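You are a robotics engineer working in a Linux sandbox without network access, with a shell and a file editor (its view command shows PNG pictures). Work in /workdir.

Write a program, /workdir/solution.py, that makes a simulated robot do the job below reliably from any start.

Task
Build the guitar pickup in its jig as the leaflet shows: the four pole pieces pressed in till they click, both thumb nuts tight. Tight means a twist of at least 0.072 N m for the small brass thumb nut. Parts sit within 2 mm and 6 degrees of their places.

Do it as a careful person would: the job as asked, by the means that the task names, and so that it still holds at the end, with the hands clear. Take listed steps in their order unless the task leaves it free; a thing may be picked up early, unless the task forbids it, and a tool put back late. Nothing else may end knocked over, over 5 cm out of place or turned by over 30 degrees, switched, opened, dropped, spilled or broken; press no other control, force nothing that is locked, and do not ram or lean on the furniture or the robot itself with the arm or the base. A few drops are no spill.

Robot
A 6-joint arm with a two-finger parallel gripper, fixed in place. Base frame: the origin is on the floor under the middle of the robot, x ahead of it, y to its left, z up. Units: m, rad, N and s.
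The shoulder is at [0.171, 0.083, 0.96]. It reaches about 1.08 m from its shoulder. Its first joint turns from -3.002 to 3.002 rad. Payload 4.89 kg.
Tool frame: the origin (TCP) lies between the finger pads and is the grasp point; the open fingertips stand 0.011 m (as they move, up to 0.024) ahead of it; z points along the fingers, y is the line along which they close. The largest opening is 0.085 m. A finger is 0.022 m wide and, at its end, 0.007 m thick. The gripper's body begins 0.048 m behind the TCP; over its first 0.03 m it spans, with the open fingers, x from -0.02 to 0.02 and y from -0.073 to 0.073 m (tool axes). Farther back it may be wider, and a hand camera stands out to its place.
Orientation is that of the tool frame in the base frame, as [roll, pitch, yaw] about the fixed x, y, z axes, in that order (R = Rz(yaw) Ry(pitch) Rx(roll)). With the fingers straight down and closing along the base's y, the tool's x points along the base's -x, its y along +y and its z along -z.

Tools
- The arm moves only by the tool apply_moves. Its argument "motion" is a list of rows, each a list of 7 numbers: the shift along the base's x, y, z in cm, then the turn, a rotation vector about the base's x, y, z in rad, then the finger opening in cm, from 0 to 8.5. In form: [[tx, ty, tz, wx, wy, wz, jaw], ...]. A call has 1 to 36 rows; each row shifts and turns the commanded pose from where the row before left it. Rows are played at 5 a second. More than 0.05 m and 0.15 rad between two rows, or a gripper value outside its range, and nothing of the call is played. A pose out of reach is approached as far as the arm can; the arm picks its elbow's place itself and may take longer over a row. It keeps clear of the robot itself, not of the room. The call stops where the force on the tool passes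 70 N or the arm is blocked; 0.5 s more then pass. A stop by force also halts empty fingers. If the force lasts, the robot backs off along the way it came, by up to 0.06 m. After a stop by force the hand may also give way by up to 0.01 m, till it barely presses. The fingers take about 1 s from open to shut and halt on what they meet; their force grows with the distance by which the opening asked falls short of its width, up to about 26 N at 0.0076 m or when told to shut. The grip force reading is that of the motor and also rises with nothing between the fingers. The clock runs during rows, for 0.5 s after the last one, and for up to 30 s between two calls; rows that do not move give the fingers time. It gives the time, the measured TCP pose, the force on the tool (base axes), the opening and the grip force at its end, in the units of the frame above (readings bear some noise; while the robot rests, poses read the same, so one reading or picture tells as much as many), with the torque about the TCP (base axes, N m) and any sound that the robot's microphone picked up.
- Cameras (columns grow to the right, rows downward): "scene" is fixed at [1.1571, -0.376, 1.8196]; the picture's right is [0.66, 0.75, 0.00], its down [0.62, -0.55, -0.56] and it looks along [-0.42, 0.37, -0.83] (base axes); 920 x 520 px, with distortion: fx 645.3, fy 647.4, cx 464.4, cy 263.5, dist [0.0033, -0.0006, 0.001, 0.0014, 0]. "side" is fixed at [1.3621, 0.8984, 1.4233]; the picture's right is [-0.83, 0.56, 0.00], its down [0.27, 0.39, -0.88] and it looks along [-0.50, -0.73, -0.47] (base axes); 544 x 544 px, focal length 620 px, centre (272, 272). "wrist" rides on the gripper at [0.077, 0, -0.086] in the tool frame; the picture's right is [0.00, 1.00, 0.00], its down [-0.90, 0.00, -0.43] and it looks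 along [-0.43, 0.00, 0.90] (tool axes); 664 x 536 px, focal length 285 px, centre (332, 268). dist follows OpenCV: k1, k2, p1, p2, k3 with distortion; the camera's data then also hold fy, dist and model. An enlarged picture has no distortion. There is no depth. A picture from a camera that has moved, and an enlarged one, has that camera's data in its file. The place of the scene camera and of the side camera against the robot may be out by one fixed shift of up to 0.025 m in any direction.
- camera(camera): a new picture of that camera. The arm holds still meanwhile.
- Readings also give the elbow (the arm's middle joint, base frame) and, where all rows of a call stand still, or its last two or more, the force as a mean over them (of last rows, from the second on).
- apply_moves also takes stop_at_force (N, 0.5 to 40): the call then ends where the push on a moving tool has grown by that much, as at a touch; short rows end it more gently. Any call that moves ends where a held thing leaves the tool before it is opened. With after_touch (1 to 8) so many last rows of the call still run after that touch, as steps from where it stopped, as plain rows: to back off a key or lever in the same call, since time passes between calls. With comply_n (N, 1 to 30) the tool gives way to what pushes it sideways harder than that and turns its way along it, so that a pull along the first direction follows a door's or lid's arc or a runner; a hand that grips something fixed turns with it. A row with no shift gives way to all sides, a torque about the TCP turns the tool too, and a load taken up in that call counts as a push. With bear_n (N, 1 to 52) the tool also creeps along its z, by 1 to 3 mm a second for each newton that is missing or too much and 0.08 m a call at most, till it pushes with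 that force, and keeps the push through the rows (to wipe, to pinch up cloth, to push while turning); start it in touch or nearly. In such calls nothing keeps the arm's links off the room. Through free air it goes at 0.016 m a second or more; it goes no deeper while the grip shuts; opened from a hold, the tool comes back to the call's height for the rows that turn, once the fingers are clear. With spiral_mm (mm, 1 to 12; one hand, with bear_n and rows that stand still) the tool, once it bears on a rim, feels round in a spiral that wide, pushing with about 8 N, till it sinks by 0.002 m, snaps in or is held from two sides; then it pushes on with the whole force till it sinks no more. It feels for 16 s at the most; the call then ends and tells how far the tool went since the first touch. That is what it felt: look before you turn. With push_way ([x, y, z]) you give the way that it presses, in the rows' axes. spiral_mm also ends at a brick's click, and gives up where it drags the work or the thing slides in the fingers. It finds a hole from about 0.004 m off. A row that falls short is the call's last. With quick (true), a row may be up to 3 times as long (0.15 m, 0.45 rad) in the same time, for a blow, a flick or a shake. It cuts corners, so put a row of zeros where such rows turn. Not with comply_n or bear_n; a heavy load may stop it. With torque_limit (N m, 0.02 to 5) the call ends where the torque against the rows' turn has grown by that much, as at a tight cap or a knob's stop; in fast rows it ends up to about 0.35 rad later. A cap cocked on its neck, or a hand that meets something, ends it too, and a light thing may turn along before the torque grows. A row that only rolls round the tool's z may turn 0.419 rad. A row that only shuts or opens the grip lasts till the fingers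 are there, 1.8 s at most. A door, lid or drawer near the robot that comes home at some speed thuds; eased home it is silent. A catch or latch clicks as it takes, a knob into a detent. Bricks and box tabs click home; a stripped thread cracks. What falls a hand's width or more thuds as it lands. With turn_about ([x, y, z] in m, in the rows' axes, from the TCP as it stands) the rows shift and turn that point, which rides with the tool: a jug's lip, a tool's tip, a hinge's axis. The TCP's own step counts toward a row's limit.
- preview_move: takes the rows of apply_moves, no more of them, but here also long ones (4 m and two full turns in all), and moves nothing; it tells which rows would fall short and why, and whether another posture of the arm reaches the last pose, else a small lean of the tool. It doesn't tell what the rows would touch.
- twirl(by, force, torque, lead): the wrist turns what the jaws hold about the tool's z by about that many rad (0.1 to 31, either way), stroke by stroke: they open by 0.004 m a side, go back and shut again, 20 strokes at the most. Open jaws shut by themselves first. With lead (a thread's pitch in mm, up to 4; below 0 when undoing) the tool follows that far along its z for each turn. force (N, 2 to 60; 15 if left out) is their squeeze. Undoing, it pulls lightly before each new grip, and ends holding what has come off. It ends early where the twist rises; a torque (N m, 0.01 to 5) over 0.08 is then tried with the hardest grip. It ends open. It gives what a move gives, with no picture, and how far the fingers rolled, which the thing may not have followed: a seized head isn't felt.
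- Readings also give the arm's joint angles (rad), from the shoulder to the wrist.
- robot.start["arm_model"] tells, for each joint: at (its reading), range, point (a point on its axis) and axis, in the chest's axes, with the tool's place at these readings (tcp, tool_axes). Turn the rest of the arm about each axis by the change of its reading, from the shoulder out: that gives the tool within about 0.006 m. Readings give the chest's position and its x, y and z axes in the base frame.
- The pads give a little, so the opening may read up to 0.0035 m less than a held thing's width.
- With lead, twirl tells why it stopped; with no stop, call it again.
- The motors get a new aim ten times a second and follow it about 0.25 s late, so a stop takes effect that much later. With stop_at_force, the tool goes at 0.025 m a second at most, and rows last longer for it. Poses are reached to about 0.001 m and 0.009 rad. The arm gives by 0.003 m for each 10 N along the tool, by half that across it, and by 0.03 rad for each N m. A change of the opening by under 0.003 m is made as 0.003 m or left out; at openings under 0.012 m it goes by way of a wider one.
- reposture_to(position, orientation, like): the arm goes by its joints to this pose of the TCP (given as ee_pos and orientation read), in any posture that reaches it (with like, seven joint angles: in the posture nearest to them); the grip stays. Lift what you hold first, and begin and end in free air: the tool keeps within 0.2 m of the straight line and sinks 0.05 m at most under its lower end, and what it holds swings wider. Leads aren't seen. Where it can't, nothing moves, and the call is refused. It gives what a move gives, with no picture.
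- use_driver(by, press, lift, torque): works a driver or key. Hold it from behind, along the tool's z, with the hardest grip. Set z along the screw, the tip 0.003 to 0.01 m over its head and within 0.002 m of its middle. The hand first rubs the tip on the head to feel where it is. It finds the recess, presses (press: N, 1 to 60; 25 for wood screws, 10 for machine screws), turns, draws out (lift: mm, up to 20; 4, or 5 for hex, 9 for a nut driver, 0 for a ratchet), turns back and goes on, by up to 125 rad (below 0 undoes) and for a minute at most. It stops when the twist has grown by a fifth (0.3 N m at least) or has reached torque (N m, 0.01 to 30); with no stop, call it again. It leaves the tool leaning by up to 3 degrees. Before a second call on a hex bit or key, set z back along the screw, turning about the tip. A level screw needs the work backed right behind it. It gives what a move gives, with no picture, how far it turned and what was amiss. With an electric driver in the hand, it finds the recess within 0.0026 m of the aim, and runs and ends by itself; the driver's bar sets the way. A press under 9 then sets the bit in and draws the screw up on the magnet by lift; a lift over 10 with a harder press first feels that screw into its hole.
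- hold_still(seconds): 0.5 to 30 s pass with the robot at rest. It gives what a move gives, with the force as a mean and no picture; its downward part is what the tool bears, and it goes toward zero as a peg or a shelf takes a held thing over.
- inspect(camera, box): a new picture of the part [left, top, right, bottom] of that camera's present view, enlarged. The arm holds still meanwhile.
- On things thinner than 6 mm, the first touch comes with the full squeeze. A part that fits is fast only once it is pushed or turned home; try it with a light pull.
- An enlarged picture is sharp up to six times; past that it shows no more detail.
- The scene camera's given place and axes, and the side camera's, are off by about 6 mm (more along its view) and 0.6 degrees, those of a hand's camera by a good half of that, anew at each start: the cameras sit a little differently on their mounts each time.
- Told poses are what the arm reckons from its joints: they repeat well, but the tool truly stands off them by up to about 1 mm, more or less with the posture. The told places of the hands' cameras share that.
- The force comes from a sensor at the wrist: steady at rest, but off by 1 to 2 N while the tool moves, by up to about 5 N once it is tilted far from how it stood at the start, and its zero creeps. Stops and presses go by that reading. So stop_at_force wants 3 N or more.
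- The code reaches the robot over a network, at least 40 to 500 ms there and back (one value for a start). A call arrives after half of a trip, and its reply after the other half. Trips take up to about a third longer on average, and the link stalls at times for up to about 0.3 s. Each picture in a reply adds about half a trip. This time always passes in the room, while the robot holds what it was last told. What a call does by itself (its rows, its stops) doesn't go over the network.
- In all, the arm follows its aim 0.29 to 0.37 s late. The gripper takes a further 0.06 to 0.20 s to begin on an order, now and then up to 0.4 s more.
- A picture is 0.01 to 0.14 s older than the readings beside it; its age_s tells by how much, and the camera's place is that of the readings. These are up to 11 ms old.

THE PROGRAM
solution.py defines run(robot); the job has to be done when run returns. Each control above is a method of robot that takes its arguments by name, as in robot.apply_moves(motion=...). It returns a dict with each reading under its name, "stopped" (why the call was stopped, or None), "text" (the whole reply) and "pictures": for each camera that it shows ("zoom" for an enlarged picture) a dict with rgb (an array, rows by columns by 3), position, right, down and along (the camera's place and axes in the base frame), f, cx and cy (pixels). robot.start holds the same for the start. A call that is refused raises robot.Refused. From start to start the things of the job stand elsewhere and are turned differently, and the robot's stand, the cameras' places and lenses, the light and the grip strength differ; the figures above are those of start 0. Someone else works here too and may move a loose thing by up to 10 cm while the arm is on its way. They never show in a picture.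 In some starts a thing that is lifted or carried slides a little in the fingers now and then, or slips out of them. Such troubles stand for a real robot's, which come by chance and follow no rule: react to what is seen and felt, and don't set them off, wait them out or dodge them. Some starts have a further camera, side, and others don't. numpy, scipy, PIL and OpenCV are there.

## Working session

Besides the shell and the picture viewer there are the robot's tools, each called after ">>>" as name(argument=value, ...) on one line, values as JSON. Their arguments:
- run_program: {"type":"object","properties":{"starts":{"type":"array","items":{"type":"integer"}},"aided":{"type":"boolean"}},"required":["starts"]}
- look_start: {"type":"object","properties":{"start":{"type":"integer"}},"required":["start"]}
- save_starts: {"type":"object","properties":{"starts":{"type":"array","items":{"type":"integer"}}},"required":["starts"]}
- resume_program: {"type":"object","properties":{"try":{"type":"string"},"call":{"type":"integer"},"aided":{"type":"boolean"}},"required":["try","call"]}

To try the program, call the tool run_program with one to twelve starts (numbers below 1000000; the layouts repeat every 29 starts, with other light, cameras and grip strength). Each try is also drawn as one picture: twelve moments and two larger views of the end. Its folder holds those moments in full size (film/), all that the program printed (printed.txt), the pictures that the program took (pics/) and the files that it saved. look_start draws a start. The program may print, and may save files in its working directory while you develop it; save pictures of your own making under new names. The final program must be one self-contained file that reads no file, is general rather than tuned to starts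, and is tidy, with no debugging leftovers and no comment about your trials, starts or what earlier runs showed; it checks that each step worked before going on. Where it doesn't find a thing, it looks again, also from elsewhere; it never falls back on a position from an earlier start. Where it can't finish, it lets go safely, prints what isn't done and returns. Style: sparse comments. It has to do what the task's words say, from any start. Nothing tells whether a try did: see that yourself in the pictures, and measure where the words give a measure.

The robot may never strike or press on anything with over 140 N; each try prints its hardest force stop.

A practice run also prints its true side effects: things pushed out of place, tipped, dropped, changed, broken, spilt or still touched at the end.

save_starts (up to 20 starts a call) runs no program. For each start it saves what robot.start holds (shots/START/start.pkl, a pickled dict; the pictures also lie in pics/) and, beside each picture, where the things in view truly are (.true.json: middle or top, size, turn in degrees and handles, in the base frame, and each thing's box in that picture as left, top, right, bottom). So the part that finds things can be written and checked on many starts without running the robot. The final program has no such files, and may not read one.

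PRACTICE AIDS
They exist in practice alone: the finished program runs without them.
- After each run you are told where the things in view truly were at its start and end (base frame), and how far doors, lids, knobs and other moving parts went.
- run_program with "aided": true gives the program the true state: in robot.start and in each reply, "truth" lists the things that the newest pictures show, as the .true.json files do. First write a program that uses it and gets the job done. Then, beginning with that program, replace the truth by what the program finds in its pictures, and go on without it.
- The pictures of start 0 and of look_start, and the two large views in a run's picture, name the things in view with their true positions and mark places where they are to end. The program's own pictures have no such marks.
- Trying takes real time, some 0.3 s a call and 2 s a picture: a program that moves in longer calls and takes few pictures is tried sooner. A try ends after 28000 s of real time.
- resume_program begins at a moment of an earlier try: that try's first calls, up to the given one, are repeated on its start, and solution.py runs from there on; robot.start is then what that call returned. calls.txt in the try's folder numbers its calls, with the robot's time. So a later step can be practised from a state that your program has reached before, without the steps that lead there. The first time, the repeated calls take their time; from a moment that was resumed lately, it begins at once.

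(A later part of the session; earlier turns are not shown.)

```bash
cd /workdir && cat src/a_geom.py src/b_model.py
```

```text
"""Builds a guitar pickup in its jig. Lengths are in mm, poses are 4x4 matrices in the base frame."""
import collections
import functools
import itertools
import math

import cv2
import numpy as np
from scipy import ndimage
from scipy.optimize import least_squares
from scipy.spatial import cKDTree
from scipy.spatial.transform import Rotation

UP = np.array([0., 0., 1.])


# ---------------------------------------------------------------- geometry

def pose(at=(0, 0, 0), turn=(0, 0, 0)):
    T = np.eye(4)
    T[:3, :3] = Rotation.from_rotvec(turn).as_matrix()
    T[:3, 3] = at
    return T


def inv(T):
    out = np.eye(4)
    out[:3, :3] = T[:3, :3].T
    out[:3, 3] = -T[:3, :3].T @ T[:3, 3]
    return out


def carry(T, points):
    return np.asarray(points, float) @ T[:3, :3].T + T[:3, 3]


def shifted(T, by):
    return pose(by) @ T


def turned(T, turn, about=None):
    about = T[:3, 3] if about is None else np.asarray(about, float)
    return pose(about, turn) @ pose(-about) @ T


def rotvec(T):
    return Rotation.from_matrix(T[:3, :3]).as_rotvec()


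def difference(A, B):
    """Shift and turn, in base axes, that lead from B to A."""
    return np.r_[A[:3, 3] - B[:3, 3], rotvec(A @ inv(B))]


def norm(v):
    return float(np.linalg.norm(v))


def unit(v):
    return v / (np.linalg.norm(v, axis=-1, keepdims=True) + 1e-12)


def yaw_of(T):
    return math.atan2(T[1, 0], T[0, 0])


def tilt_of(T):
    return math.acos(np.clip(T[2, 2], -1, 1))


def wrap(angle, period=2 * math.pi):
    return (angle + period / 2) % period - period / 2


def turn_between(a, b):
    axis = np.cross(a, b)
    return unit(axis) * math.atan2(norm(axis), np.dot(a, b))


def rounded(length, width, radius=0., x=0., y=0.):
    corners = []
    for k, (sx, sy) in enumerate(((1, 1), (-1, 1), (-1, -1), (1, -1))):
        a = (k + np.linspace(0, 1, 7 if radius else 1)) * math.pi / 2
        corners.append(np.c_[x + sx * (length / 2 - radius) + radius * np.cos(a),
                             y + sy * (width / 2 - radius) + radius * np.sin(a)])
    return np.vstack(corners)


def circle(diameter, x=0.):
    return rounded(diameter, diameter, diameter / 2, x)


def trace(outline, step):
    """Evenly spread points of a closed outline, with their tangents."""
    ring = np.vstack([outline, outline[:1]])
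    run = np.r_[0, np.cumsum(np.linalg.norm(np.diff(ring, axis=0), axis=1))]
    count = max(20, round(run[-1] / step))
    at = (np.arange(count) + .5) * run[-1] / count
    here, ahead, behind = (np.c_[np.interp((at + d) % run[-1], run, ring[:, 0]),
                                 np.interp((at + d) % run[-1], run, ring[:, 1])] for d in (0, .3, -.3))
    return here, unit(ahead - behind)


class Shape:
    """A solid of upright prisms (outline, foot, top), holes (outline, foot, top) and rods (x, diameter, foot, top)."""
    CELL = .25

    def __init__(self, prisms, holes=(), rods=(), step=2.):
        self.rods = rods
        solids = list(prisms) + [(circle(d, x), z0, z1) for x, d, z0, z1 in rods]
        corners = np.vstack([o for o, _, _ in solids])
        self.lo = np.r_[corners.min(0), min(s[1] for s in solids)]
        self.hi = np.r_[corners.max(0), max(s[2] for s in solids)]
        self.middle = (self.lo + self.hi) / 2
        self.radius = norm(self.hi - self.lo) / 2
        size = np.ceil((self.hi - self.lo)[:2] / self.CELL).astype(int) + 9
        self.foot, self.top = np.full(size, np.inf), np.full(size, -np.inf)
        for outline, z0, z1 in solids:
            inner = self._cells(outline)
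            self.foot[inner] = np.minimum(self.foot[inner], z0)
            self.top[inner] = np.maximum(self.top[inner], z1)
        for outline, z0, _ in holes:
            self.top[self._cells(outline)] = z0
        self.core = ndimage.minimum_filter(self.top, 3)
        edges = []
        for outline, z0, z1 in list(prisms) + [(o[::-1], z0, z1) for o, z0, z1 in holes]:
            p, t = trace(outline, step)
            flat = np.zeros(len(p))
            for z, face in ((z1, 1), (z0, -1)):
                edges.append(np.c_[p, flat + z, t, flat, t[:, 1], -t[:, 0], flat, flat + face])
        edges = np.vstack(edges)
        free = ~self.inside(edges[:, :3] + .8 * edges[:, 6:9] - .3 * edges[:, 9:] * UP)
        self.edges = edges[free]
        self.cloud = self._surface(solids)
        self.level = max(z1 for _, _, z1 in prisms)
        self.face = self.cloud[abs(self.core[self._index(self.cloud)] - self.level) + abs(self.cloud[:, 2] - self.level) < .01]

    def _cells(self, outline):
        mask = np.zeros(self.top.shape, np.uint8)
        corners = ((outline - self.lo[:2]) / self.CELL + 4)[:, ::-1]
        return cv2.fillPoly(mask, [np.round(corners * 16).astype(np.int32)], 1, shift=4) > 0

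    def _index(self, p):
        cell = np.round((p[..., :2] - self.lo[:2]) / self.CELL + 4).astype(int)
        return np.clip(cell[..., 0], 0, len(self.top) - 1), np.clip(cell[..., 1], 0, self.top.shape[1] - 1)

    def _surface(self, solids):
        walls = [np.c_[p, np.full(len(p), z)] for outline, z0, z1 in solids for p in [trace(outline, 2.)[0]]
                 for z in np.linspace(z0, z1, 2 + int((z1 - z0) / 4))]
        grid = np.stack(np.meshgrid(*(np.arange(self.lo[k] + 1.5, self.hi[k], 3.) for k in (0, 1))), -1).reshape(-1, 2)
        height = self.top[self._index(grid)]
        roof = np.c_[grid, height][height > self.foot[self._index(grid)]]
        return np.vstack(walls + [roof, self.edges[self.edges[:, 9] > 0, :3]])

    def inside(self, p):
        cell = self._index(p)
        return (p[..., 2] < self.core[cell] - .2) & (p[..., 2] > self.foot[cell] + .05)

    def hides(self, points, eye):
        """Which of the points this solid hides from the eye; all in its own frame."""
        way = unit(eye - points)
        with np.errstate(divide='ignore', invalid='ignore'):
            a, b = (self.lo - points) / way, (self.hi - points) / way
        near = np.fmax(np.fmin(a, b).max(1), .5)
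        far = np.fmax(a, b).min(1)
        hidden = far > near
        reach = near[hidden, None] + (far - near)[hidden, None] * np.linspace(.02, .98, 14)
        hidden[hidden] = self.inside(points[hidden, None] + reach[..., None] * way[hidden, None]).any(1)
        return hidden

    def contour(self, eye):
        """Points and tangents of the edges that show from the eye."""
        p, t, side, face = self.edges[:, :3], self.edges[:, 3:6], self.edges[:, 6:9], self.edges[:, 9]
        way = unit(eye - p)
        shows = ((way * side).sum(1) > .05) | (way[:, 2] * face > 0)
        points, tangents = [p[shows]], [t[shows]]
        for x, diameter, z0, z1 in self.rods:
            axis = np.array([[x, 0, z] for z in np.arange(z0 + 1.5, z1 - 1, 1.5)])
            across = unit(np.cross(UP, eye - axis[0])) * diameter / 2
            points += [axis + across, axis - across]
            tangents.append(np.tile(UP, (2 * len(axis), 1)))
        points, tangents = np.vstack(points), np.vstack(tangents)
        shows = ~self.hides(points, eye)
        return points[shows], tangents[shows]


# ---------------------------------------------------------------- the hand

def tip_reach(gap):
    """How far the fingertips stand ahead of the TCP."""
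    return math.sqrt(56. ** 2 - (gap / 2 - 6.8) ** 2) - 31.9


def hand_outline(gap):
    """Corner pairs of boxes, in the tool frame, that cover what the camera sees of the hand."""
    tip, inner = tip_reach(gap), gap / 2
    boxes = [((-11.7, inner - .3, tip - 38), (11.7, inner + 8, tip + 2)),
             ((-9, inner + 6, tip - 38), (9, inner + 16, tip - 9)),
             ((-18, inner + 1, tip - 52), (18, inner + 32, tip - 35)),
             ((-20, min(inner, 20), -75), (20, max(inner + 33, 61), tip - 50))]
    boxes += [((lo[0], -hi[1], lo[2]), (hi[0], -lo[1], hi[2])) for lo, hi in boxes]
    return boxes + [((-32, -38, -90), (32, 38, -52))]


def hand_steps(shut, wide):
    """The hand's underside while the fingers go from one opening to the other: x from and to, |y| from and to, z."""
    tip, inner, outer = tip_reach(shut), shut / 2, wide / 2
    return np.array([(-11, 11, inner, outer + 6.8, tip), (-11, 11, inner, outer + 12.3, tip - 5.3),
                     (-11, 11, inner, outer + 17, tip - 15), (-20, 20, -9, outer + 33, tip - 35),
                     (-38, 38, -9, max(outer + 33, 60), -46), (0, 105, -9, 45, -60)])


def hand_corners(tool, shut, wide):
    return carry(tool, [(x, side * y, z) for x0, x1, _, y, z in hand_steps(shut, wide) for x in (x0, x1) for side in (1, -1)])


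def headroom(tool, points, shut, wide, margin):
    """How far the hand can advance along its fingers before it comes to one of the points."""
    x, y, z = carry(inv(tool), points).T
    y, room = abs(y), 999.
    for x0, x1, y0, y1, bottom in hand_steps(shut, wide):
        under = (x > x0 - margin) & (x < x1 + margin) & (y > y0 - margin) & (y < y1 + margin)
        room = min(room, z[under].min(initial=999.) - bottom)
    return room


MOUNT = pose((76.9, 0, -85.4), (0, -.4442, 0)) @ pose(turn=(0, 0, math.pi / 2))
DOWN = pose(turn=(0, math.pi, 0))


def hand_pose(at, yaw=0., lean=(0, 0, 0)):
    """Fingers down; at yaw 0 the camera is on the robot's side."""
    return pose(at, lean) @ pose(turn=(0, 0, yaw)) @ DOWN


def yaw_and_lean(T):
    lean = turn_between(UP, -T[:3, 2])
    return yaw_of(pose(turn=-lean) @ T @ inv(DOWN)), lean


# ---------------------------------------------------------------- the things

POLE_X, STUD_X, RACK_X = (-22.5, -7.5, 7.5, 22.5), (-50, 50), (-54, -18, 18, 54)


def bores(diameter, places, top):
    return [(circle(diameter, x), 0, top) for x in places]


def bracket(side):
    return side * np.array([(34.2, -23.9), (66.9, -23.9), (66.9, 23.9), (34.2, 23.9),
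                            (34.2, 15.8), (58.8, 15.8), (58.8, -15.8), (34.2, -15.8)])


SHAPES = {
    'base': Shape([(rounded(116, 30, 3), 0, 4.9)], bores(6.5, POLE_X, 4.9), [(x, 4, 4.9, 30) for x in STUD_X]),
    'pole': Shape([(circle(4.4), 25.9, 26)], rods=[(0, 6, 0, 25.5)]),
    'coil': Shape([(rounded(68.6, 21.7, 10.85), 0, 11)], [(rounded(53, 7.8, 3.9), 0, 11)]),
    'fibre': Shape([(rounded(69, 22, 5.2), 0, 3)], bores(7.15, POLE_X, 3)),
    'cover': Shape([(rounded(79, 29.6, 5), 0, 21.5), (rounded(114, 16, 3), 0, 12)],
                   bores(7.35, POLE_X, 21.5) + bores(4.9, STUD_X, 12)),
    'ring': Shape([(rounded(124, 46, 6), 0, 5)], [(rounded(80.6, 31.3, 2), 0, 5)] + bores(5, STUD_X, 5)),
    'nut': Shape([(circle(14.5), 4.7, 13.8)], bores(4.6, [0], 13.8)),
    'jig': Shape([(rounded(155.3, 55.7), 0, 7.8)] + [(bracket(side), 7.8, 12.4) for side in (1, -1)]),
    'rack': Shape([(rounded(140, 24), 0, 11.8)]),
    'rest': Shape([(rounded(58, 44), 0, 2.8)] + [(rounded(7.8, 44, 0, x), 2.8, 9.9) for x in (-24, 24)]),
}

# Colour against the bench's wood, as logs of red to green, green to blue and brightness; then the spread of each.
COLOURS = {
    'base': ((-.08, -.25, -1.13), (.06, .1, .35)),
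    'coil': ((.53, .52, -.8), (.15, .2, .55)),
    'fibre': ((.85, -.08, -1.), (.15, .12, .45)),
    'cover': ((-.05, -.02, .2), (.06, .07, .18)),
    'ring': ((.31, .11, -.69), (.08, .11, .3)),
    'nut': ((.15, .58, -.15), (.12, .2, .6)),
    'jig': ((.14, -.1, -.9), (.08, .1, .35)),
    'rack': ((.09, .14, -.18), (.05, .07, .2)),
    'rest': ((.07, .12, -.1), (.05, .07, .2)),
}
PLATES, ROUND, FIXTURES = ('base', 'fibre', 'ring'), ('pole', 'nut'), ('jig', 'rack', 'rest')

# Pairs of faces to grip: their turn in the part, distance apart, half length, foot and top.
Hold = collections.namedtuple('Hold', 'turn width half foot top')
HOLDS = {
    'base': [Hold(0, 30, 55, -.5, 4.9)],
    'pole': [Hold(turn, 6, 2, 17, 26) for turn in np.arange(6) * math.pi / 6],
    'coil': [Hold(0, 21.7, 23, 3, 11), Hold(math.pi / 2, 68.6, 2, 3, 11)],
    'fibre': [Hold(0, 22, 29, -.7, 3), Hold(math.pi / 2, 69, 6, -.7, 3)],
    'cover': [Hold(0, 29.6, 34, 9, 21.5)],
    'ring': [Hold(0, 46, 56, -.7, 5)],
    'nut': [Hold(turn, 14.7, 2, 7, 13.8) for turn in np.arange(12) * math.pi / 12],
}

# Height of a part's place over the base plate's underside; how far above that it first meets what guides it;
# and how far above that it may be let go.
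Seat = collections.namedtuple('Seat', 'height rim slack')
SEATS = {'base': Seat(0, 4.5, 1.8), 'pole': Seat(1, 4, 2.6), 'coil': Seat(5, 22, 4), 'fibre': Seat(16, 11, 3),
         'cover': Seat(5, 25, 1.8), 'ring': Seat(17, 13, 3), 'nut': Seat(22, 8, 6.2)}
JIG_FLOOR, POLE_IN_RACK = 8.1, 4.5
```

```bash
cd /workdir && cat src/c_view.py src/d_arm.py src/e_calib.py
```

```text
# ---------------------------------------------------------------- pictures

class View:
    """A picture of the hand camera, with the tool's pose and opening at that time."""
    BLURS = (1., 2., 4.)

    def __init__(self, picture, tool, gap, mount):
        self.rgb, self.tool, self.gap = picture['rgb'], tool, gap
        self.f, self.centre = picture['f'], np.array([picture['cx'], picture['cy']]) - .5
        self.fields = {}
        self.remount(mount)

    def remount(self, mount):
        self.camera = self.tool @ mount
        self.eye, self.to_camera = self.camera[:3, 3], inv(self.camera)
        self.free = np.ones(self.rgb.shape[:2], np.uint8)
        for lo, hi in hand_outline(self.gap):
            corners = carry(self.tool, list(itertools.product(*zip(lo, hi))))
            cv2.fillConvexPoly(self.free, cv2.convexHull(self.project(corners).astype(np.int32)), 0)

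    def project(self, points):
        q = carry(self.to_camera, points)
        return self.f * q[..., :2] / np.maximum(q[..., 2:], 1.) + self.centre

    def rays(self, pixels):
        q = (np.asarray(pixels, float) - self.centre) / self.f
        return np.concatenate([q, np.ones_like(q[..., :1])], -1) @ self.camera[:3, :3].T

    def on_level(self, pixels, z):
        rays = self.rays(pixels)
        return self.eye + rays * (z - self.eye[2]) / rays[..., 2:]

    def sees(self, points):
        u, v = np.moveaxis(np.round(self.project(points)).astype(int), -1, 0)
        h, w = self.free.shape
        return (u > 2) & (v > 2) & (u < w - 3) & (v < h - 3) & (self.free[v.clip(0, h - 1), u.clip(0, w - 1)] > 0)

    def sample(self, image, pixels):
        grid = np.asarray(pixels, np.float32)
        return cv2.remap(image, grid if grid.ndim == 3 else grid[None], None, cv2.INTER_LINEAR,
                         borderMode=cv2.BORDER_REPLICATE)

    def tones(self):
        """Each pixel's colour against that of the bench's wood."""
        r, g, b = np.moveaxis(np.log(cv2.GaussianBlur(self.rgb, (0, 0), 1).astype(np.float32) + 8), -1, 0)
        tones = np.dstack([r - g, g - b, g])
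        some = tones[::4, ::4][self.free[::4, ::4] > 0]
        wood = np.array([.2, .34, np.percentile(some[:, 2], 75)])
        for spread in (2, 1.5, 1, 1):
            weight = np.exp(-np.square((some - wood) / (.06, .12, .3) / spread).sum(1) / 2) + 1e-9
            wood = weight @ some / weight.sum()
        return tones - wood.astype(np.float32)

    def field(self, blur):
        if blur not in self.fields:
            self.fields[blur] = edge_field(self.rgb, blur)
        return self.fields[blur]

    def edges_near(self, pixels, normals, span):
        """Offset along each normal of the likeliest edge within span pixels, and its strength."""
        blur = min(self.BLURS, key=lambda b: abs(math.log(b * 5 / span)))
        steps = np.linspace(-1, 1, 13)
        field = self.sample(self.field(blur), pixels[:, None] + (steps * span)[:, None] * normals[:, None])
        nx, ny = normals[:, :1], normals[:, 1:]
        power = np.sqrt(np.maximum(field[..., 0] * (nx * nx - ny * ny) + field[..., 1] * 2 * nx * ny, 0))
        before, here, after = power[:, :-2], power[:, 1:-1], power[:, 2:]
        clarity = here ** 2 / (here ** 2 + FAINT_EDGE ** 2) * ((here >= before) & (here > after))
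        rows, best = np.arange(len(pixels)), (clarity * np.exp(-1.5 * steps[1:-1] ** 2)).argmax(1)
        before, here, after = before[rows, best], here[rows, best], after[rows, best]
        between = np.clip((after - before) / (2 * np.maximum(2 * here - before - after, 1e-9)), -.5, .5)
        return (best - 5 + between) * span / 6, clarity[rows, best]


FAINT_EDGE = .1


def edge_field(rgb, blur):
    """Colour gradient as a vector of doubled angle; its length is the squared step height."""
    level = cv2.GaussianBlur(np.log(rgb.astype(np.float32) + 25), (0, 0), blur)
    gx, gy = (cv2.Sobel(level, -1, k, 1 - k, scale=math.hypot(blur, 1) * 2.5 / 8) for k in (1, 0))
    return np.dstack([(gx * gx - gy * gy).sum(2), (2 * gx * gy).sum(2)])


def likeness(tones, kind):
    usual, spread = np.array(COLOURS[kind], np.float32)
    return np.exp(-np.square((tones - usual) / spread).sum(-1) / 4)


def in_sight(points, view, others):
    shows = view.sees(points)
    for other, at in others:
        back = inv(at)
        shows[shows] = ~other.hides(carry(back, points[shows]), carry(back, view.eye))
    return shows


def visible_edges(shape, T, view, others=()):
    """The edges of a shape at T that the view can show, and the count of those that face it."""
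    points, tangents = shape.contour(carry(inv(T), view.eye))
    shows = in_sight(carry(T, points), view, others)
    return points[shows], tangents[shows], len(points)


def measure_edges(T, view, points, tangents, span, slide=(0, 0)):
    """For each edge point: miss in mm, clarity, image normal, and how the miss changes with a shift of the point."""
    world = carry(T, points)
    pixels = view.project(world)
    along = unit(view.project(world + .1 * tangents @ T[:3, :3].T) - pixels)
    normals = np.c_[-along[:, 1], along[:, 0]]
    q = carry(view.to_camera, world)
    scale = view.f / np.maximum(q[:, 2], 1.)
    offset, clarity = view.edges_near(pixels + np.outer(scale, slide), normals, max(span * scale.mean(), 2.5))
    slope = np.c_[normals, -(normals * q[:, :2]).sum(1) / q[:, 2]] @ view.camera[:3, :3].T
    return offset / scale, clarity, normals, slope


# How far a fit may stray, along and about the base's axes.
FREE, LEVEL = np.array([20, 20, 20, .7, .7, .7]), np.array([20, 20, .1, .001, .001, .7])
COARSE, FINE = (4, 3, 2, 1.5, 1, 1), (2, 1.4, 1, .7, .5, .5)
Match = collections.namedtuple('Match', 'pose score scores')


def fit(shape, T, views, spans=FINE, leeway=FREE, others=(), axes=np.eye(3)):
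    """Moves the shape from T onto the edges in the views. A view's score is the share of the edges that it bears out."""
    first, slides, scores = T, np.zeros((len(views), 2)), np.zeros(len(views))
    ranges = np.array([norm(T[:3, 3] - view.eye) for view in views])
    stiffness = np.diag(1 / np.square(np.r_[leeway, np.repeat(.1 + ranges / 1500, 2)]))
    stiffness[:6, :6] = np.kron(np.eye(2), axes) @ stiffness[:6, :6] @ np.kron(np.eye(2), axes.T)
    for k, span in enumerate(spans):
        if k % 3 == 0:
            seen = [visible_edges(shape, T, view, others) for view in views]
        H, g = stiffness, -stiffness @ np.r_[difference(T, first), slides.ravel()]
        for n, (view, (points, tangents, count)) in enumerate(zip(views, seen)):
            scores[n] = 0
            if len(points) < 8:
                continue
            miss, clarity, normals, slope = measure_edges(T, view, points, tangents, span, slides[n])
            pixel = ranges[n] / view.f
            width = max(span * .3, pixel * .8)
            weight = clarity / (1 + (miss / width) ** 2) ** 2 / (2 * width) ** 2
            J = np.zeros((len(points), len(g)))
            J[:, :3], J[:, 3:6] = slope, np.cross(points @ T[:3, :3].T, slope)
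            J[:, 6 + 2 * n:8 + 2 * n] = normals
            H, g = H + J.T @ (J * weight[:, None]), g + J.T @ (weight * miss)
            scores[n] = (clarity * np.exp(-(miss / max(.35, pixel)) ** 2)).sum() / max(len(points), count * .55)
        step = np.linalg.solve(H, g)
        T, slides = turned(shifted(T, step[:3]), step[3:6]), slides + step[6:].reshape(-1, 2)
    return Match(T, np.sort(scores)[-2:].mean(), scores)


def best(matches):
    return max(matches, key=lambda match: match.score)


# ---------------------------------------------------------------- the arm

class Trouble(Exception):
    """A step did not work out."""


class Arm:
    """Keeps track of the pose that the robot was told, since its moves are relative to that."""
    OPEN = 85.

    def __init__(self, robot):
        self.robot, self.mount, self.jaw = robot, MOUNT, self.OPEN
        self.shoulder = 1000 * np.add(robot.start['chest position'], robot.start['arm_model']['point'][0])
        self.read(robot.start)
        self.resync()

    def spare_reach(self, T):
        wrist = T[:3, 3] - 242 * T[:3, 2] - self.shoulder
        azimuth = math.atan2(wrist[1], wrist[0]) - math.asin(min(127 / norm(wrist[:2]), 1))
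        across = np.array([-math.sin(azimuth), math.cos(azimuth), 0])
        return 817 - norm(wrist - 127 * across - 100 * unit(np.cross(T[:3, 2], across)))

    def within_reach(self, T, spare=5., about=None):
        """The pose, leant outward as far as it takes to reach it."""
        axis = unit(np.cross(T[:3, 3] - self.shoulder, UP))
        for lean in np.arange(0, .7, .01):
            leant = turned(T, lean * axis, about)
            if self.spare_reach(leant) > spare:
                return leant
        raise Trouble('out of reach')

    def read(self, reply):
        self.reply = reply
        self.tool = pose(np.array(reply['ee_pos']) * 1000, Rotation.from_euler('xyz', reply['orientation']).as_rotvec())
        self.gap = reply['finger_gap'] * 1000
        self.force = np.array(reply['force'], float)

    def resync(self):
        joints = self.reply['joint angles']
        self.aim, self.yaw, self.landings = self.tool, joints[0] - joints[-1], 0

    def rows(self, target, step=45.):
        (yaw0, lean0), (yaw1, lean1) = yaw_and_lean(self.aim), yaw_and_lean(target)
        yaw0, self.yaw = self.yaw + wrap(yaw0 - self.yaw), yaw1
        start, way = self.aim[:3, 3], target[:3, 3] - self.aim[:3, 3]
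        count = max(1, math.ceil(norm(way) / step), math.ceil((abs(yaw1 - yaw0) + norm(lean1 - lean0)) / .14))
        rows = []
        for share in np.arange(1, count + 1) / count:
            T = hand_pose(start + way * share, yaw0 + (yaw1 - yaw0) * share, lean0 + (lean1 - lean0) * share)
            change, self.aim = difference(T, self.aim), T
            rows.append([*(change[:3] / 10), *change[3:], self.jaw / 10])
        return rows

    def still(self, count=1):
        return [[0., 0., 0., 0., 0., 0., self.jaw / 10]] * count

    def play(self, rows, **options):
        """Plays the rows; tells whether they ran to their end."""
        for k in range(0, len(rows), 36):
            self.read(self.robot.apply_moves(motion=[[float(v) for v in row] for row in rows[k:k + 36]], **options))
            if self.reply['stopped'] or 'out of reach' in self.reply['text']:
                self.resync()
                return False
        return True

    def go(self, *targets, jaw=None, step=45.):
        """Moves through free air."""
        self.jaw = self.jaw if jaw is None else float(jaw)
        if not self.play([row for target in targets for row in self.rows(target, step)]):
            raise Trouble('the arm did not get through')
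        self.landings += 1
        slip = difference(self.tool, self.aim) / min(self.landings + .5, 6)
        self.aim = turned(shifted(self.aim, slip[:3]), slip[3:])

    def settle(self, target, points, within):
        """Corrects the pose until the points, given in the tool frame, stand right sideways. Returns the correction."""
        trim = np.zeros(6)
        for _ in range(7):
            miss = carry(target, points) - carry(self.tool, points)
            if np.linalg.norm(np.cross(miss, target[:3, 2]), axis=1).max() < within:
                break
            trim = difference(self.aim, target) + np.r_[miss.mean(0), 0, 0, difference(target, self.tool)[5] * .7]
            self.play(self.rows(turned(shifted(target, trim[:3]), trim[3:])))
        return self.aim @ inv(target)

    def feel(self, target, force=4., step=2.):
        """Moves slowly; tells whether the hand met something on the way."""
        way, before = unit(target[:3, 3] - self.aim[:3, 3]), self.force
        if not self.play(self.rows(target, step), stop_at_force=force):
            return True
        pressing = (before - self.force) @ way > 1.8
        if pressing and force < 6:
            self.play(self.rows(shifted(self.aim, way * (difference(self.tool, self.aim)[:3] @ way))))
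        return pressing

    def set_jaw(self, jaw):
        self.jaw = float(min(jaw, self.OPEN))
        self.play(self.still())

    def heard(self, sound):
        return any(line.startswith('heard') and sound in line for line in self.reply['text'].splitlines())

    def look(self, point, width):
        """An enlarged picture that is about so wide at the point."""
        q = carry(inv(self.tool @ self.mount), point)
        lens = self.robot.start['pictures']['wrist']
        size = np.array(lens['rgb'].shape[1::-1])
        half = size / 2 * np.clip(width * lens['f'] / q[2] / size[0], 1 / 6, 1)
        middle = np.clip(lens['f'] * q[:2] / q[2] + (lens['cx'], lens['cy']), half, size - half)
        box = [round(float(v)) for v in np.r_[middle - half, middle + half]]
        picture = self.robot.inspect(camera='wrist', box=box)['pictures']['zoom']
        axes = Rotation.from_matrix(np.array([picture[k] for k in ('right', 'down', 'along')]).T)
        told = pose(np.array(picture['position']) * 1000, axes.as_rotvec()) @ inv(MOUNT)
        apart = difference(self.tool, told)
        return View(picture, turned(shifted(told, apart[:3] / 2), apart[3:] * .3), self.gap, self.mount)


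# ---------------------------------------------------------------- where the camera really sits

def landmarks(views):
    """Pairs of sight lines, in camera axes, to marks that two of the views share."""
    finder, found, pairs = cv2.SIFT_create(1500, contrastThreshold=.012), [], []
    for view in views:
        grey = cv2.GaussianBlur(cv2.cvtColor(view.rgb, cv2.COLOR_RGB2GRAY), (0, 0), .7)
        marks, looks = finder.detectAndCompute(grey, view.free)
        if len(marks) > 10:
            pixels = np.array([mark.pt for mark in marks]) - .25
            found.append((view, unit(np.c_[(pixels - view.centre) / view.f, np.ones(len(pixels))]), looks))
    for (a, rays_a, looks_a), (b, rays_b, looks_b) in itertools.combinations(found, 2):
        same = [m for m, rival in cv2.BFMatcher().knnMatch(looks_a, looks_b, k=2) if m.distance < .75 * rival.distance]
        if norm(a.eye - b.eye) > 40:
            pairs.append((a, rays_a[[m.queryIdx for m in same]], b, rays_b[[m.trainIdx for m in same]]))
    return pairs


def triangulate(pairs, mount):
    """The marks' places, and by how much (in mm at 250 mm) their sight lines pass each other."""
    points, misses = [], []
    for a, rays_a, b, rays_b in pairs:
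        A, B = a.tool @ mount, b.tool @ mount
        rays_a, rays_b, baseline = rays_a @ A[:3, :3].T, rays_b @ B[:3, :3].T, B[:3, 3] - A[:3, 3]
        normal = np.cross(rays_a, rays_b)
        depth = (np.cross(baseline, rays_b) * normal).sum(1) / (np.square(normal).sum(1) + 1e-12)
        points.append(A[:3, 3] + rays_a * depth[:, None])
        misses.append(unit(normal) @ baseline / np.maximum(abs(depth), 100) * 250)
    return np.vstack(points), np.concatenate(misses)


def commonest_height(points, within):
    z = np.sort(points[:, 2])
    level = z[(np.searchsorted(z, z + within) - np.searchsorted(z, z - within)).argmax()]
    return float(np.median(z[abs(z - level) < within]))


def calibrate(pairs):
    """The mount that makes the sight lines meet. Its shift along the tool stays unknown."""
    def mount_of(x):
        return turned(shifted(MOUNT, (x[0], x[1], 0)), x[2:] / 1000)

    x = np.zeros(5)
    for scale in (3, 1, .4, .2):
        x = least_squares(lambda x: triangulate(pairs, mount_of(x))[1], x, loss='arctan', f_scale=scale * 2).x
    return mount_of(x)
```

```bash
cd /workdir && cat src/f_find.py src/g_scene.py src/h_grasp.py
```

```text
# ---------------------------------------------------------------- finding things

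class Plan:
    """The views, laid over each other as seen from straight above."""
    CELL = 1.5

    def __init__(self, views, bench, lo, hi):
        self.views, self.bench = views, bench
        self.grid = np.stack(np.meshgrid(*(np.arange(lo[k], hi[k], self.CELL) for k in (0, 1))), -1)
        self.layers = {}

    def layer(self, height):
        """Edges and colours of a plane over the bench, with each view's share in them."""
        height = round(height / 2) * 2
        if height not in self.layers:
            points = np.dstack([self.grid, np.full(self.grid.shape[:2], self.bench + height)])
            seen = np.array([ndimage.binary_erosion(view.sees(points), iterations=2) for view in self.views])
            shares = (seen / np.maximum(seen.sum(0), 1.3)).astype(np.float32)
            edges, tones = 0, []
            for view, share in zip(self.views, shares):
                pixels = view.project(points)
                field = edge_field(view.sample(cv2.GaussianBlur(view.rgb, (0, 0), .8), pixels), .8)
                edges = edges + field * (share / (np.linalg.norm(field, axis=-1) + .15 ** 2))[..., None]
                tones.append(view.sample(view.tones, pixels))
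            self.layers[height] = edges, np.array(tones), shares
        return self.layers[height]

    def stencil(self, points, weights, yaw, half):
        image = np.zeros((2 * half + 1,) * 2, np.float32)
        cells = np.round(carry(pose(turn=(0, 0, yaw)), points)[:, :2] / self.CELL).astype(int) + half
        np.add.at(image, (cells[:, 1], cells[:, 0]), weights)
        return cv2.GaussianBlur(image, (0, 0), .7)

    def cells(self, points):
        cells = np.round((np.asarray(points)[..., :2] - self.grid[0, 0]) / self.CELL).astype(int)
        return cells[..., 1].clip(0, len(self.grid) - 1), cells[..., 0].clip(0, self.grid.shape[1] - 1)

    def distance_from(self, points):
        empty = np.ones(self.grid.shape[:2], bool)
        empty[self.cells(points)] = False
        return ndimage.distance_transform_edt(empty) * self.CELL

    def bare(self):
        """Where nothing but the bench's wood shows."""
        edges, tones, shares = self.layer(0)
        wood = ((abs(tones - (0, 0, -.1)) < (.13, .22, .5)).all(-1) * shares).sum(0)
        busy = cv2.GaussianBlur(np.linalg.norm(edges, axis=-1), (0, 0), 6)
        return (cv2.GaussianBlur(wood, (0, 0), 5) > .55) & (busy < .22)

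    def guesses(self, kind, count, taken):
        """The likeliest places and yaws of a thing, from its edges and its colour, beside the points that are taken."""
        shape = SHAPES[kind]
        raised = 6 if kind in PLATES else 0
        rims = shape.edges[shape.edges[:, 9] > 0]
        outside = rims[:, :3] + 4 * rims[:, 6:9]
        outside = outside[shape.top[shape._index(outside)] < 0]
        _, tones, shares = self.layer(shape.level + raised)
        clear = (self.distance_from(taken) > 3).astype(np.float32)
        colour = (likeness(tones, kind) * shares).sum(0) * (1 if raised else clear)
        half = int(shape.radius / self.CELL) + 6
        scores, yaws = np.full(colour.shape, -1.), np.zeros(colour.shape)
        for yaw in np.linspace(0, math.pi, 1 if kind == 'nut' else int(shape.radius * .8), endpoint=False):
            score = cv2.filter2D(colour, -1, self.stencil(shape.face, 1 / len(shape.face), yaw, half)
                                 - self.stencil(outside, .7 / len(outside), yaw, half)) * (1 if raised else .4)
            for height in np.unique(rims[:, 2]):
                rim = rims[rims[:, 2] == height]
                angle = 2 * (np.arctan2(rim[:, 7], rim[:, 6]) + yaw)
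                for field, weights in zip(cv2.split(self.layer(height + raised)[0]), (np.cos(angle), np.sin(angle))):
                    score += cv2.filter2D(field * clear, -1, self.stencil(rim[:, :3], weights / len(rims), yaw, half))
            if not raised:
                score /= np.maximum(cv2.filter2D(clear, -1, self.stencil(rims[:, :3], 1 / len(rims), yaw, half)), .5) ** .7
            yaws[score > scores] = yaw
            scores = np.maximum(scores, score)
        for _ in range(count):
            cell = np.unravel_index(scores.argmax(), scores.shape)
            yield pose((*self.grid[cell], self.bench + raised), (0, 0, yaws[cell]))
            scores[np.linalg.norm(self.grid - self.grid[cell], axis=-1) < max(12, shape.radius / 3)] = -1


def lowest(shape, T):
    return carry(T, shape.cloud)[:, 2].min()


def views_of(shape, T, views):
    """The views that show most of a shape, the steepest first."""
    points = carry(T, shape.face)
    shares = [view.sees(points).mean() for view in views]
    rank = [share + unit(view.eye - T[:3, 3])[2] for view, share in zip(views, shares)]
    return [views[k] for k in np.argsort(rank)[::-1] if shares[k] > .4][:4]


def colour_score(kind, T, views, others):
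    points, scores = carry(T, SHAPES[kind].face), [0]
    for view in views:
        shows = in_sight(points, view, others)
        alike = likeness(view.sample(view.tones, view.project(points))[0], kind)
        scores.append(alike[shows].sum() / max(shows.sum(), len(points) / 2))
    return max(scores)


def fit_level(shape, T, views, bench, others=()):
    return fit(shape, pose((*T[:2, 3], bench), (0, 0, yaw_of(T))), views, COARSE + FINE, LEVEL, others)


def fit_leaning(shape, T, views, bench, others=()):
    """Tries the ways in which a shape may lean on something, about where it shows at T."""
    middle, eye = carry(T, (0, 0, shape.level)), views[0].eye
    tries = []
    for roll, pitch in itertools.product((0, .2, -.2, .45, -.45, .7, -.7), (0, .2, -.2, .42, -.42)):
        R = pose(turn=(0, 0, yaw_of(T))) @ pose(turn=(0, pitch, 0)) @ pose(turn=(roll, 0, 0)) @ pose((0, 0, -shape.level))
        z = bench + max(-lowest(shape, R), shape.level + 8)
        at = eye + (middle - eye) * (z - eye[2]) / (middle[2] - eye[2])
        tries.append(fit(shape, shifted(R, at), views[:1], (6, 4, 3, 2, 1.5, 1), FREE * (1, 1, .3, .3, .3, 1), others))
    tries.sort(key=lambda match: -match.score)
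    return best(fit(shape, match.pose, views, COARSE + FINE, FREE, others) for match in tries[:5])


def identify(kind, guess, views, bench, others=()):
    """The best pose of a thing near a guess, or None where the pictures don't bear it out."""
    shape = SHAPES[kind]
    views = views_of(shape, guess, views)
    others = [(s, T) for s, T in others if norm(T[:3, 3] - guess[:3, 3]) < s.radius + shape.radius + 25]
    if not views:
        return None
    match = fit_level(shape, guess, views, bench, others)
    may_lean = kind in PLATES or kind in ('coil', 'cover') and match.score < .6
    if may_lean and colour_score(kind, guess, views, ()) > .2:
        leaning = best([fit_leaning(shape, guess, views, bench), fit(shape, guess, views, COARSE + FINE)])
        if tilt_of(leaning.pose) < .05 and leaning.pose[2, 3] < bench + 1.5:
            match = fit_level(shape, leaning.pose, views, bench, others)
        elif leaning.score > match.score and -2 < lowest(shape, leaning.pose) - bench < 42:
            match = leaning
    colour = colour_score(kind, match.pose, views, others)
    convincing = match.score > (.4 if kind in FIXTURES else .45) and match.score + colour > (1.1 if kind != 'jig' else .85)
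    return match if convincing or match.score > .66 and colour > .05 else None


# ---------------------------------------------------------------- what is on the bench

class Thing:
    def __init__(self, kind, at):
        self.kind, self.shape, self.pose = kind, SHAPES[kind], at
        self.loose = kind not in FIXTURES

    @property
    def cloud(self):
        return carry(self.pose, self.shape.cloud)

    @property
    def middle(self):
        return carry(self.pose, self.shape.middle)

    def lies_under(self, other):
        """Whether the other thing reaches over this one."""
        points = carry(inv(self.pose), other.cloud)
        top = self.shape.core[self.shape._index(points)]
        over = np.isfinite(top)
        return over.sum() > 2 and np.median(points[over, 2] - top[over]) > -1


class Scene:
    COUNTS = {'jig': 1, 'rack': 1, 'base': 1, 'fibre': 1, 'ring': 1, 'cover': 1, 'coil': 1, 'nut': 2, 'rest': 3}

    def __init__(self):
        self.things, self.bench, self.plan = [], None, None
        self.clutter = self.bumps = np.empty((0, 3))

    def all(self, kind):
        return [thing for thing in self.things if thing.kind == kind]

    def solids(self, *without):
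        return [(thing.shape, thing.pose) for thing in self.things if thing not in without]

    def points(self, *without):
        return np.vstack([thing.cloud for thing in self.things if thing not in without] + [np.empty((0, 3))])

    def obstacles(self, near, *without):
        points = np.vstack([self.points(*without), self.bumps, self.clutter])
        distance = np.linalg.norm(points[:, :2] - near[:2], axis=1)
        return points[distance < np.where(points[:, 2] > self.bench + 45, 220, 110)]

    def search(self, plan, kinds):
        """Adds the things of these kinds that are still missing."""
        for kind in kinds:
            missing = self.COUNTS[kind] - len(self.all(kind))
            if missing <= 0:
                continue
            guesses = plan.guesses(kind, missing + (1 if kind in PLATES else 3), self.points())
            matches = [identify(kind, guess, plan.views, self.bench, self.solids()) for guess in guesses]
            for match in sorted(filter(None, matches), key=lambda match: -match.score):
                twin = any(norm(thing.pose[:3, 3] - match.pose[:3, 3]) < thing.shape.radius for thing in self.all(kind))
                if not twin and len(self.all(kind)) < self.COUNTS[kind]:
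                    self.things.append(Thing(kind, match.pose))

    def note_clutter(self, marks):
        """Walls in whatever else stands up from the bench. Tall things may reach on behind what shows of them."""
        height = marks[:, 2] - self.bench
        marks = marks[(height > 35) & (height < 300)]
        marks = marks[cKDTree(self.points()[:, :2]).query(marks[:, :2])[0] > 20]
        marks = np.unique(np.round(marks / 4) * 4, axis=0)
        blocks = [np.empty((0, 3))]
        for mark, company in zip(marks, cKDTree(marks).query_ball_point(marks, 30, return_length=True)):
            tall = mark[2] > self.bench + 85
            if company >= 4:
                xs, ys = (np.arange(-24, 125, 12), (-22, 0, 22)) if tall else ((-12, 0, 12), (-12, 0, 12))
                zs = self.bench + np.arange(20, 290, 44) if tall else [mark[2] + 10]
                blocks.append(list(itertools.product(mark[0] + np.array(xs), mark[1] + np.array(ys), zs)))
        self.clutter = np.unique(np.round(np.vstack(blocks) / (12, 4, 4)) * (12, 4, 4), axis=0)

    def raise_by(self, rise):
        self.bench += rise
        self.clutter = self.clutter + rise * UP
        for thing in self.things:
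            thing.pose = shifted(thing.pose, rise * UP)

    def free_spots(self, half_length, room, near, *without):
        """Places and yaws where a thing can lie on the bare bench with room around it, the best first."""
        plan = self.plan
        space = np.minimum(plan.distance_from(np.vstack([self.points(*without), self.bumps])),
                           ndimage.distance_transform_edt(np.pad(plan.bare, 1))[1:-1, 1:-1] * plan.CELL + 10)
        places = plan.grid[::5, ::5].reshape(-1, 2)
        aloof = cKDTree(np.vstack([self.clutter, np.zeros(3)])[:, :2]).query(places)[0]
        spots = []
        for yaw in np.arange(4) * math.pi / 4:
            along = np.outer(np.linspace(-half_length, half_length, 7), (math.cos(yaw), math.sin(yaw)))
            least = space[plan.cells(places[:, None] + along)].min(1)
            cost = (np.linalg.norm(places - near[:2], axis=1) + 8 * np.maximum(room + 10 - least, 0)
                    + 3 * np.maximum(140 - aloof, 0))
            spots += [(c, *place, yaw) for c, place in zip(cost[least > room], places[least > room])]
        return [pose((x, y, self.bench), (0, 0, yaw)) for _, x, y, yaw in sorted(spots)[:400]]


# ---------------------------------------------------------------- choosing a grip

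Grip = collections.namedtuple('Grip', 'cost tool shut wide bite on_bench direct')


def in_fingers(part, tool):
    """The part's pose in the tool frame once the pads have centred it and, if it stands nearly so, squared it."""
    held = inv(tool) @ part.pose
    if part.kind in ROUND:
        held = held @ pose(turn=(0, 0, -yaw_of(inv(DOWN) @ held)))
    axis = held[:3, np.abs(held[1, :2]).argmax()]
    hold = HOLDS[part.kind][0]
    centre = carry(held, (0, 0, (hold.foot + hold.top) / 2))
    square = turn_between(axis, np.array([0, np.sign(axis[1]), 0]))
    if norm(square) < .13:
        centre = centre - held[:3, 0] * centre[0] * held[0, 0]
        held = turned(held, square, centre)
    return shifted(held, (0, -centre[1], 0))


def placings(held, seat):
    """The two hand poses that put a held part in its place, the handier first."""
    return sorted((seat @ pose(turn=(0, 0, turn)) @ inv(held) for turn in (0, math.pi)),
                  key=lambda T: abs(yaw_and_lean(T)[0] - .3))


def can_place(arm, kind, held, seat, points):
    """The hand pose that puts a held part in its place, if there is room for the hand."""
    width = HOLDS[kind][0].width
    if abs(held[1, 1]) < .995:
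        return None
    for tool in placings(held, seat):
        reached = arm.spare_reach(shifted(tool, UP * (SEATS[kind].rim + 5))) > 3
        slack = 0 if kind in ROUND else SEATS[kind].slack - 1
        if reached and tool[2, 2] < -.93 and headroom(tool, points, width, width + 6, .2) > -slack - .2:
            return tool
    return None


def hand_attitudes(part):
    """Ways to hold the hand over a part, from square to it to upright: hold, its frame, the hand's turn and a cost."""
    for hold, flip in itertools.product(HOLDS[part.kind], (0, math.pi)):
        frame = part.pose @ pose(turn=(0, 0, hold.turn + flip))
        roll, pitch = math.atan2(frame[2, 1], frame[2, 2]), math.asin(frame[2, 0])
        rolls = {round(roll * share / .02) * .02 for share in (0, .25, .5, .75, 1)}
        pitches = {round(pitch * share / .04) * .04 for share in (0, .5, 1)}
        for r, p in itertools.product(rolls, pitches):
            lengthwise = hold.turn and part.kind not in ROUND
            yield hold, frame, frame @ pose(turn=(-r, 0, 0)) @ pose(turn=(0, p, 0)) @ DOWN, .7 * bool(lengthwise)


def grips(arm, scene, part, seat, without=()):
    """All ways to take a part from where it lies. A direct grip also serves to put it in its place."""
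    points = scene.obstacles(part.middle, part, *without)
    at_seat = scene.obstacles(seat[:3, 3], part, *without) if seat is not None else None
    for hold, frame, attitude, extra in hand_attitudes(part):
        thickness = hold.top - max(hold.foot, 0)
        for offset in [0] if hold.half < 10 else np.arange(-(hold.half // 5), hold.half // 5 + 1) * 5:
            centre = carry(frame, (offset, 0, hold.top - thickness / 2))
            tool = shifted(attitude, centre - attitude[:3, 3]) @ pose((0, 0, -tip_reach(hold.width)))
            tool = arm.within_reach(tool, about=centre)
            yaw, lean = yaw_and_lean(tool)
            if abs(yaw) > 2.3 or norm(lean) > .6:
                continue
            local = inv(tool) @ frame
            along = np.arange(max(-hold.half, offset - 10), min(hold.half, offset + 10) + .1)
            brims = [carry(local, np.c_[along, 0 * along + y, 0 * along + hold.top]) for y in (-hold.width / 2, hold.width / 2)]
            askew = math.acos(min(abs(local[1, 1]), 1))
            shut = hold.width * math.cos(askew) + thickness * math.sin(askew)
            wanted = np.vstack(brims)[:, 2].max() + hold.top - hold.foot - tip_reach(shut)
            for play, margin, risk in ((3.5, 2.5, 0), (2.8, 1.2, .5), (1.7, .6, 1.2)):
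                wide = min(shut + 2 * play, Arm.OPEN)
                to_bench = (hand_corners(tool, shut, wide)[:, 2].min() - scene.bench) / -tool[2, 2]
                depth = min(wanted, to_bench - .2, headroom(tool, points, shut, wide, margin) - .5)
                bite = min(np.clip(tip_reach(shut) + depth - brim[:, 2], 0, thickness).sum() for brim in brims)
                bite /= min(21, 2 * hold.half + 1)
                if bite < 1.1:
                    continue
                final = tool @ pose((0, 0, depth))
                direct = seat is not None and can_place(arm, part.kind, in_fingers(part, final), seat, at_seat) is not None
                near_clutter = headroom(final, scene.clutter, shut, wide, 30) < 0
                cost = (extra + risk + 3 * (1 - bite / thickness) + 2 * max(2.2 - bite, 0) + .035 * abs(offset) + 5 * askew
                        + 2 * abs(local[2, 0]) + .25 * abs(yaw) + 1.5 * near_clutter + 2.5 * (not direct))
                yield Grip(cost, final, shut, wide, bite, depth > to_bench - .9, direct)
                if depth > wanted - .3:
                    break


def best_grip(*arguments):
    return min(grips(*arguments), key=lambda grip: grip.cost, default=None)
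```

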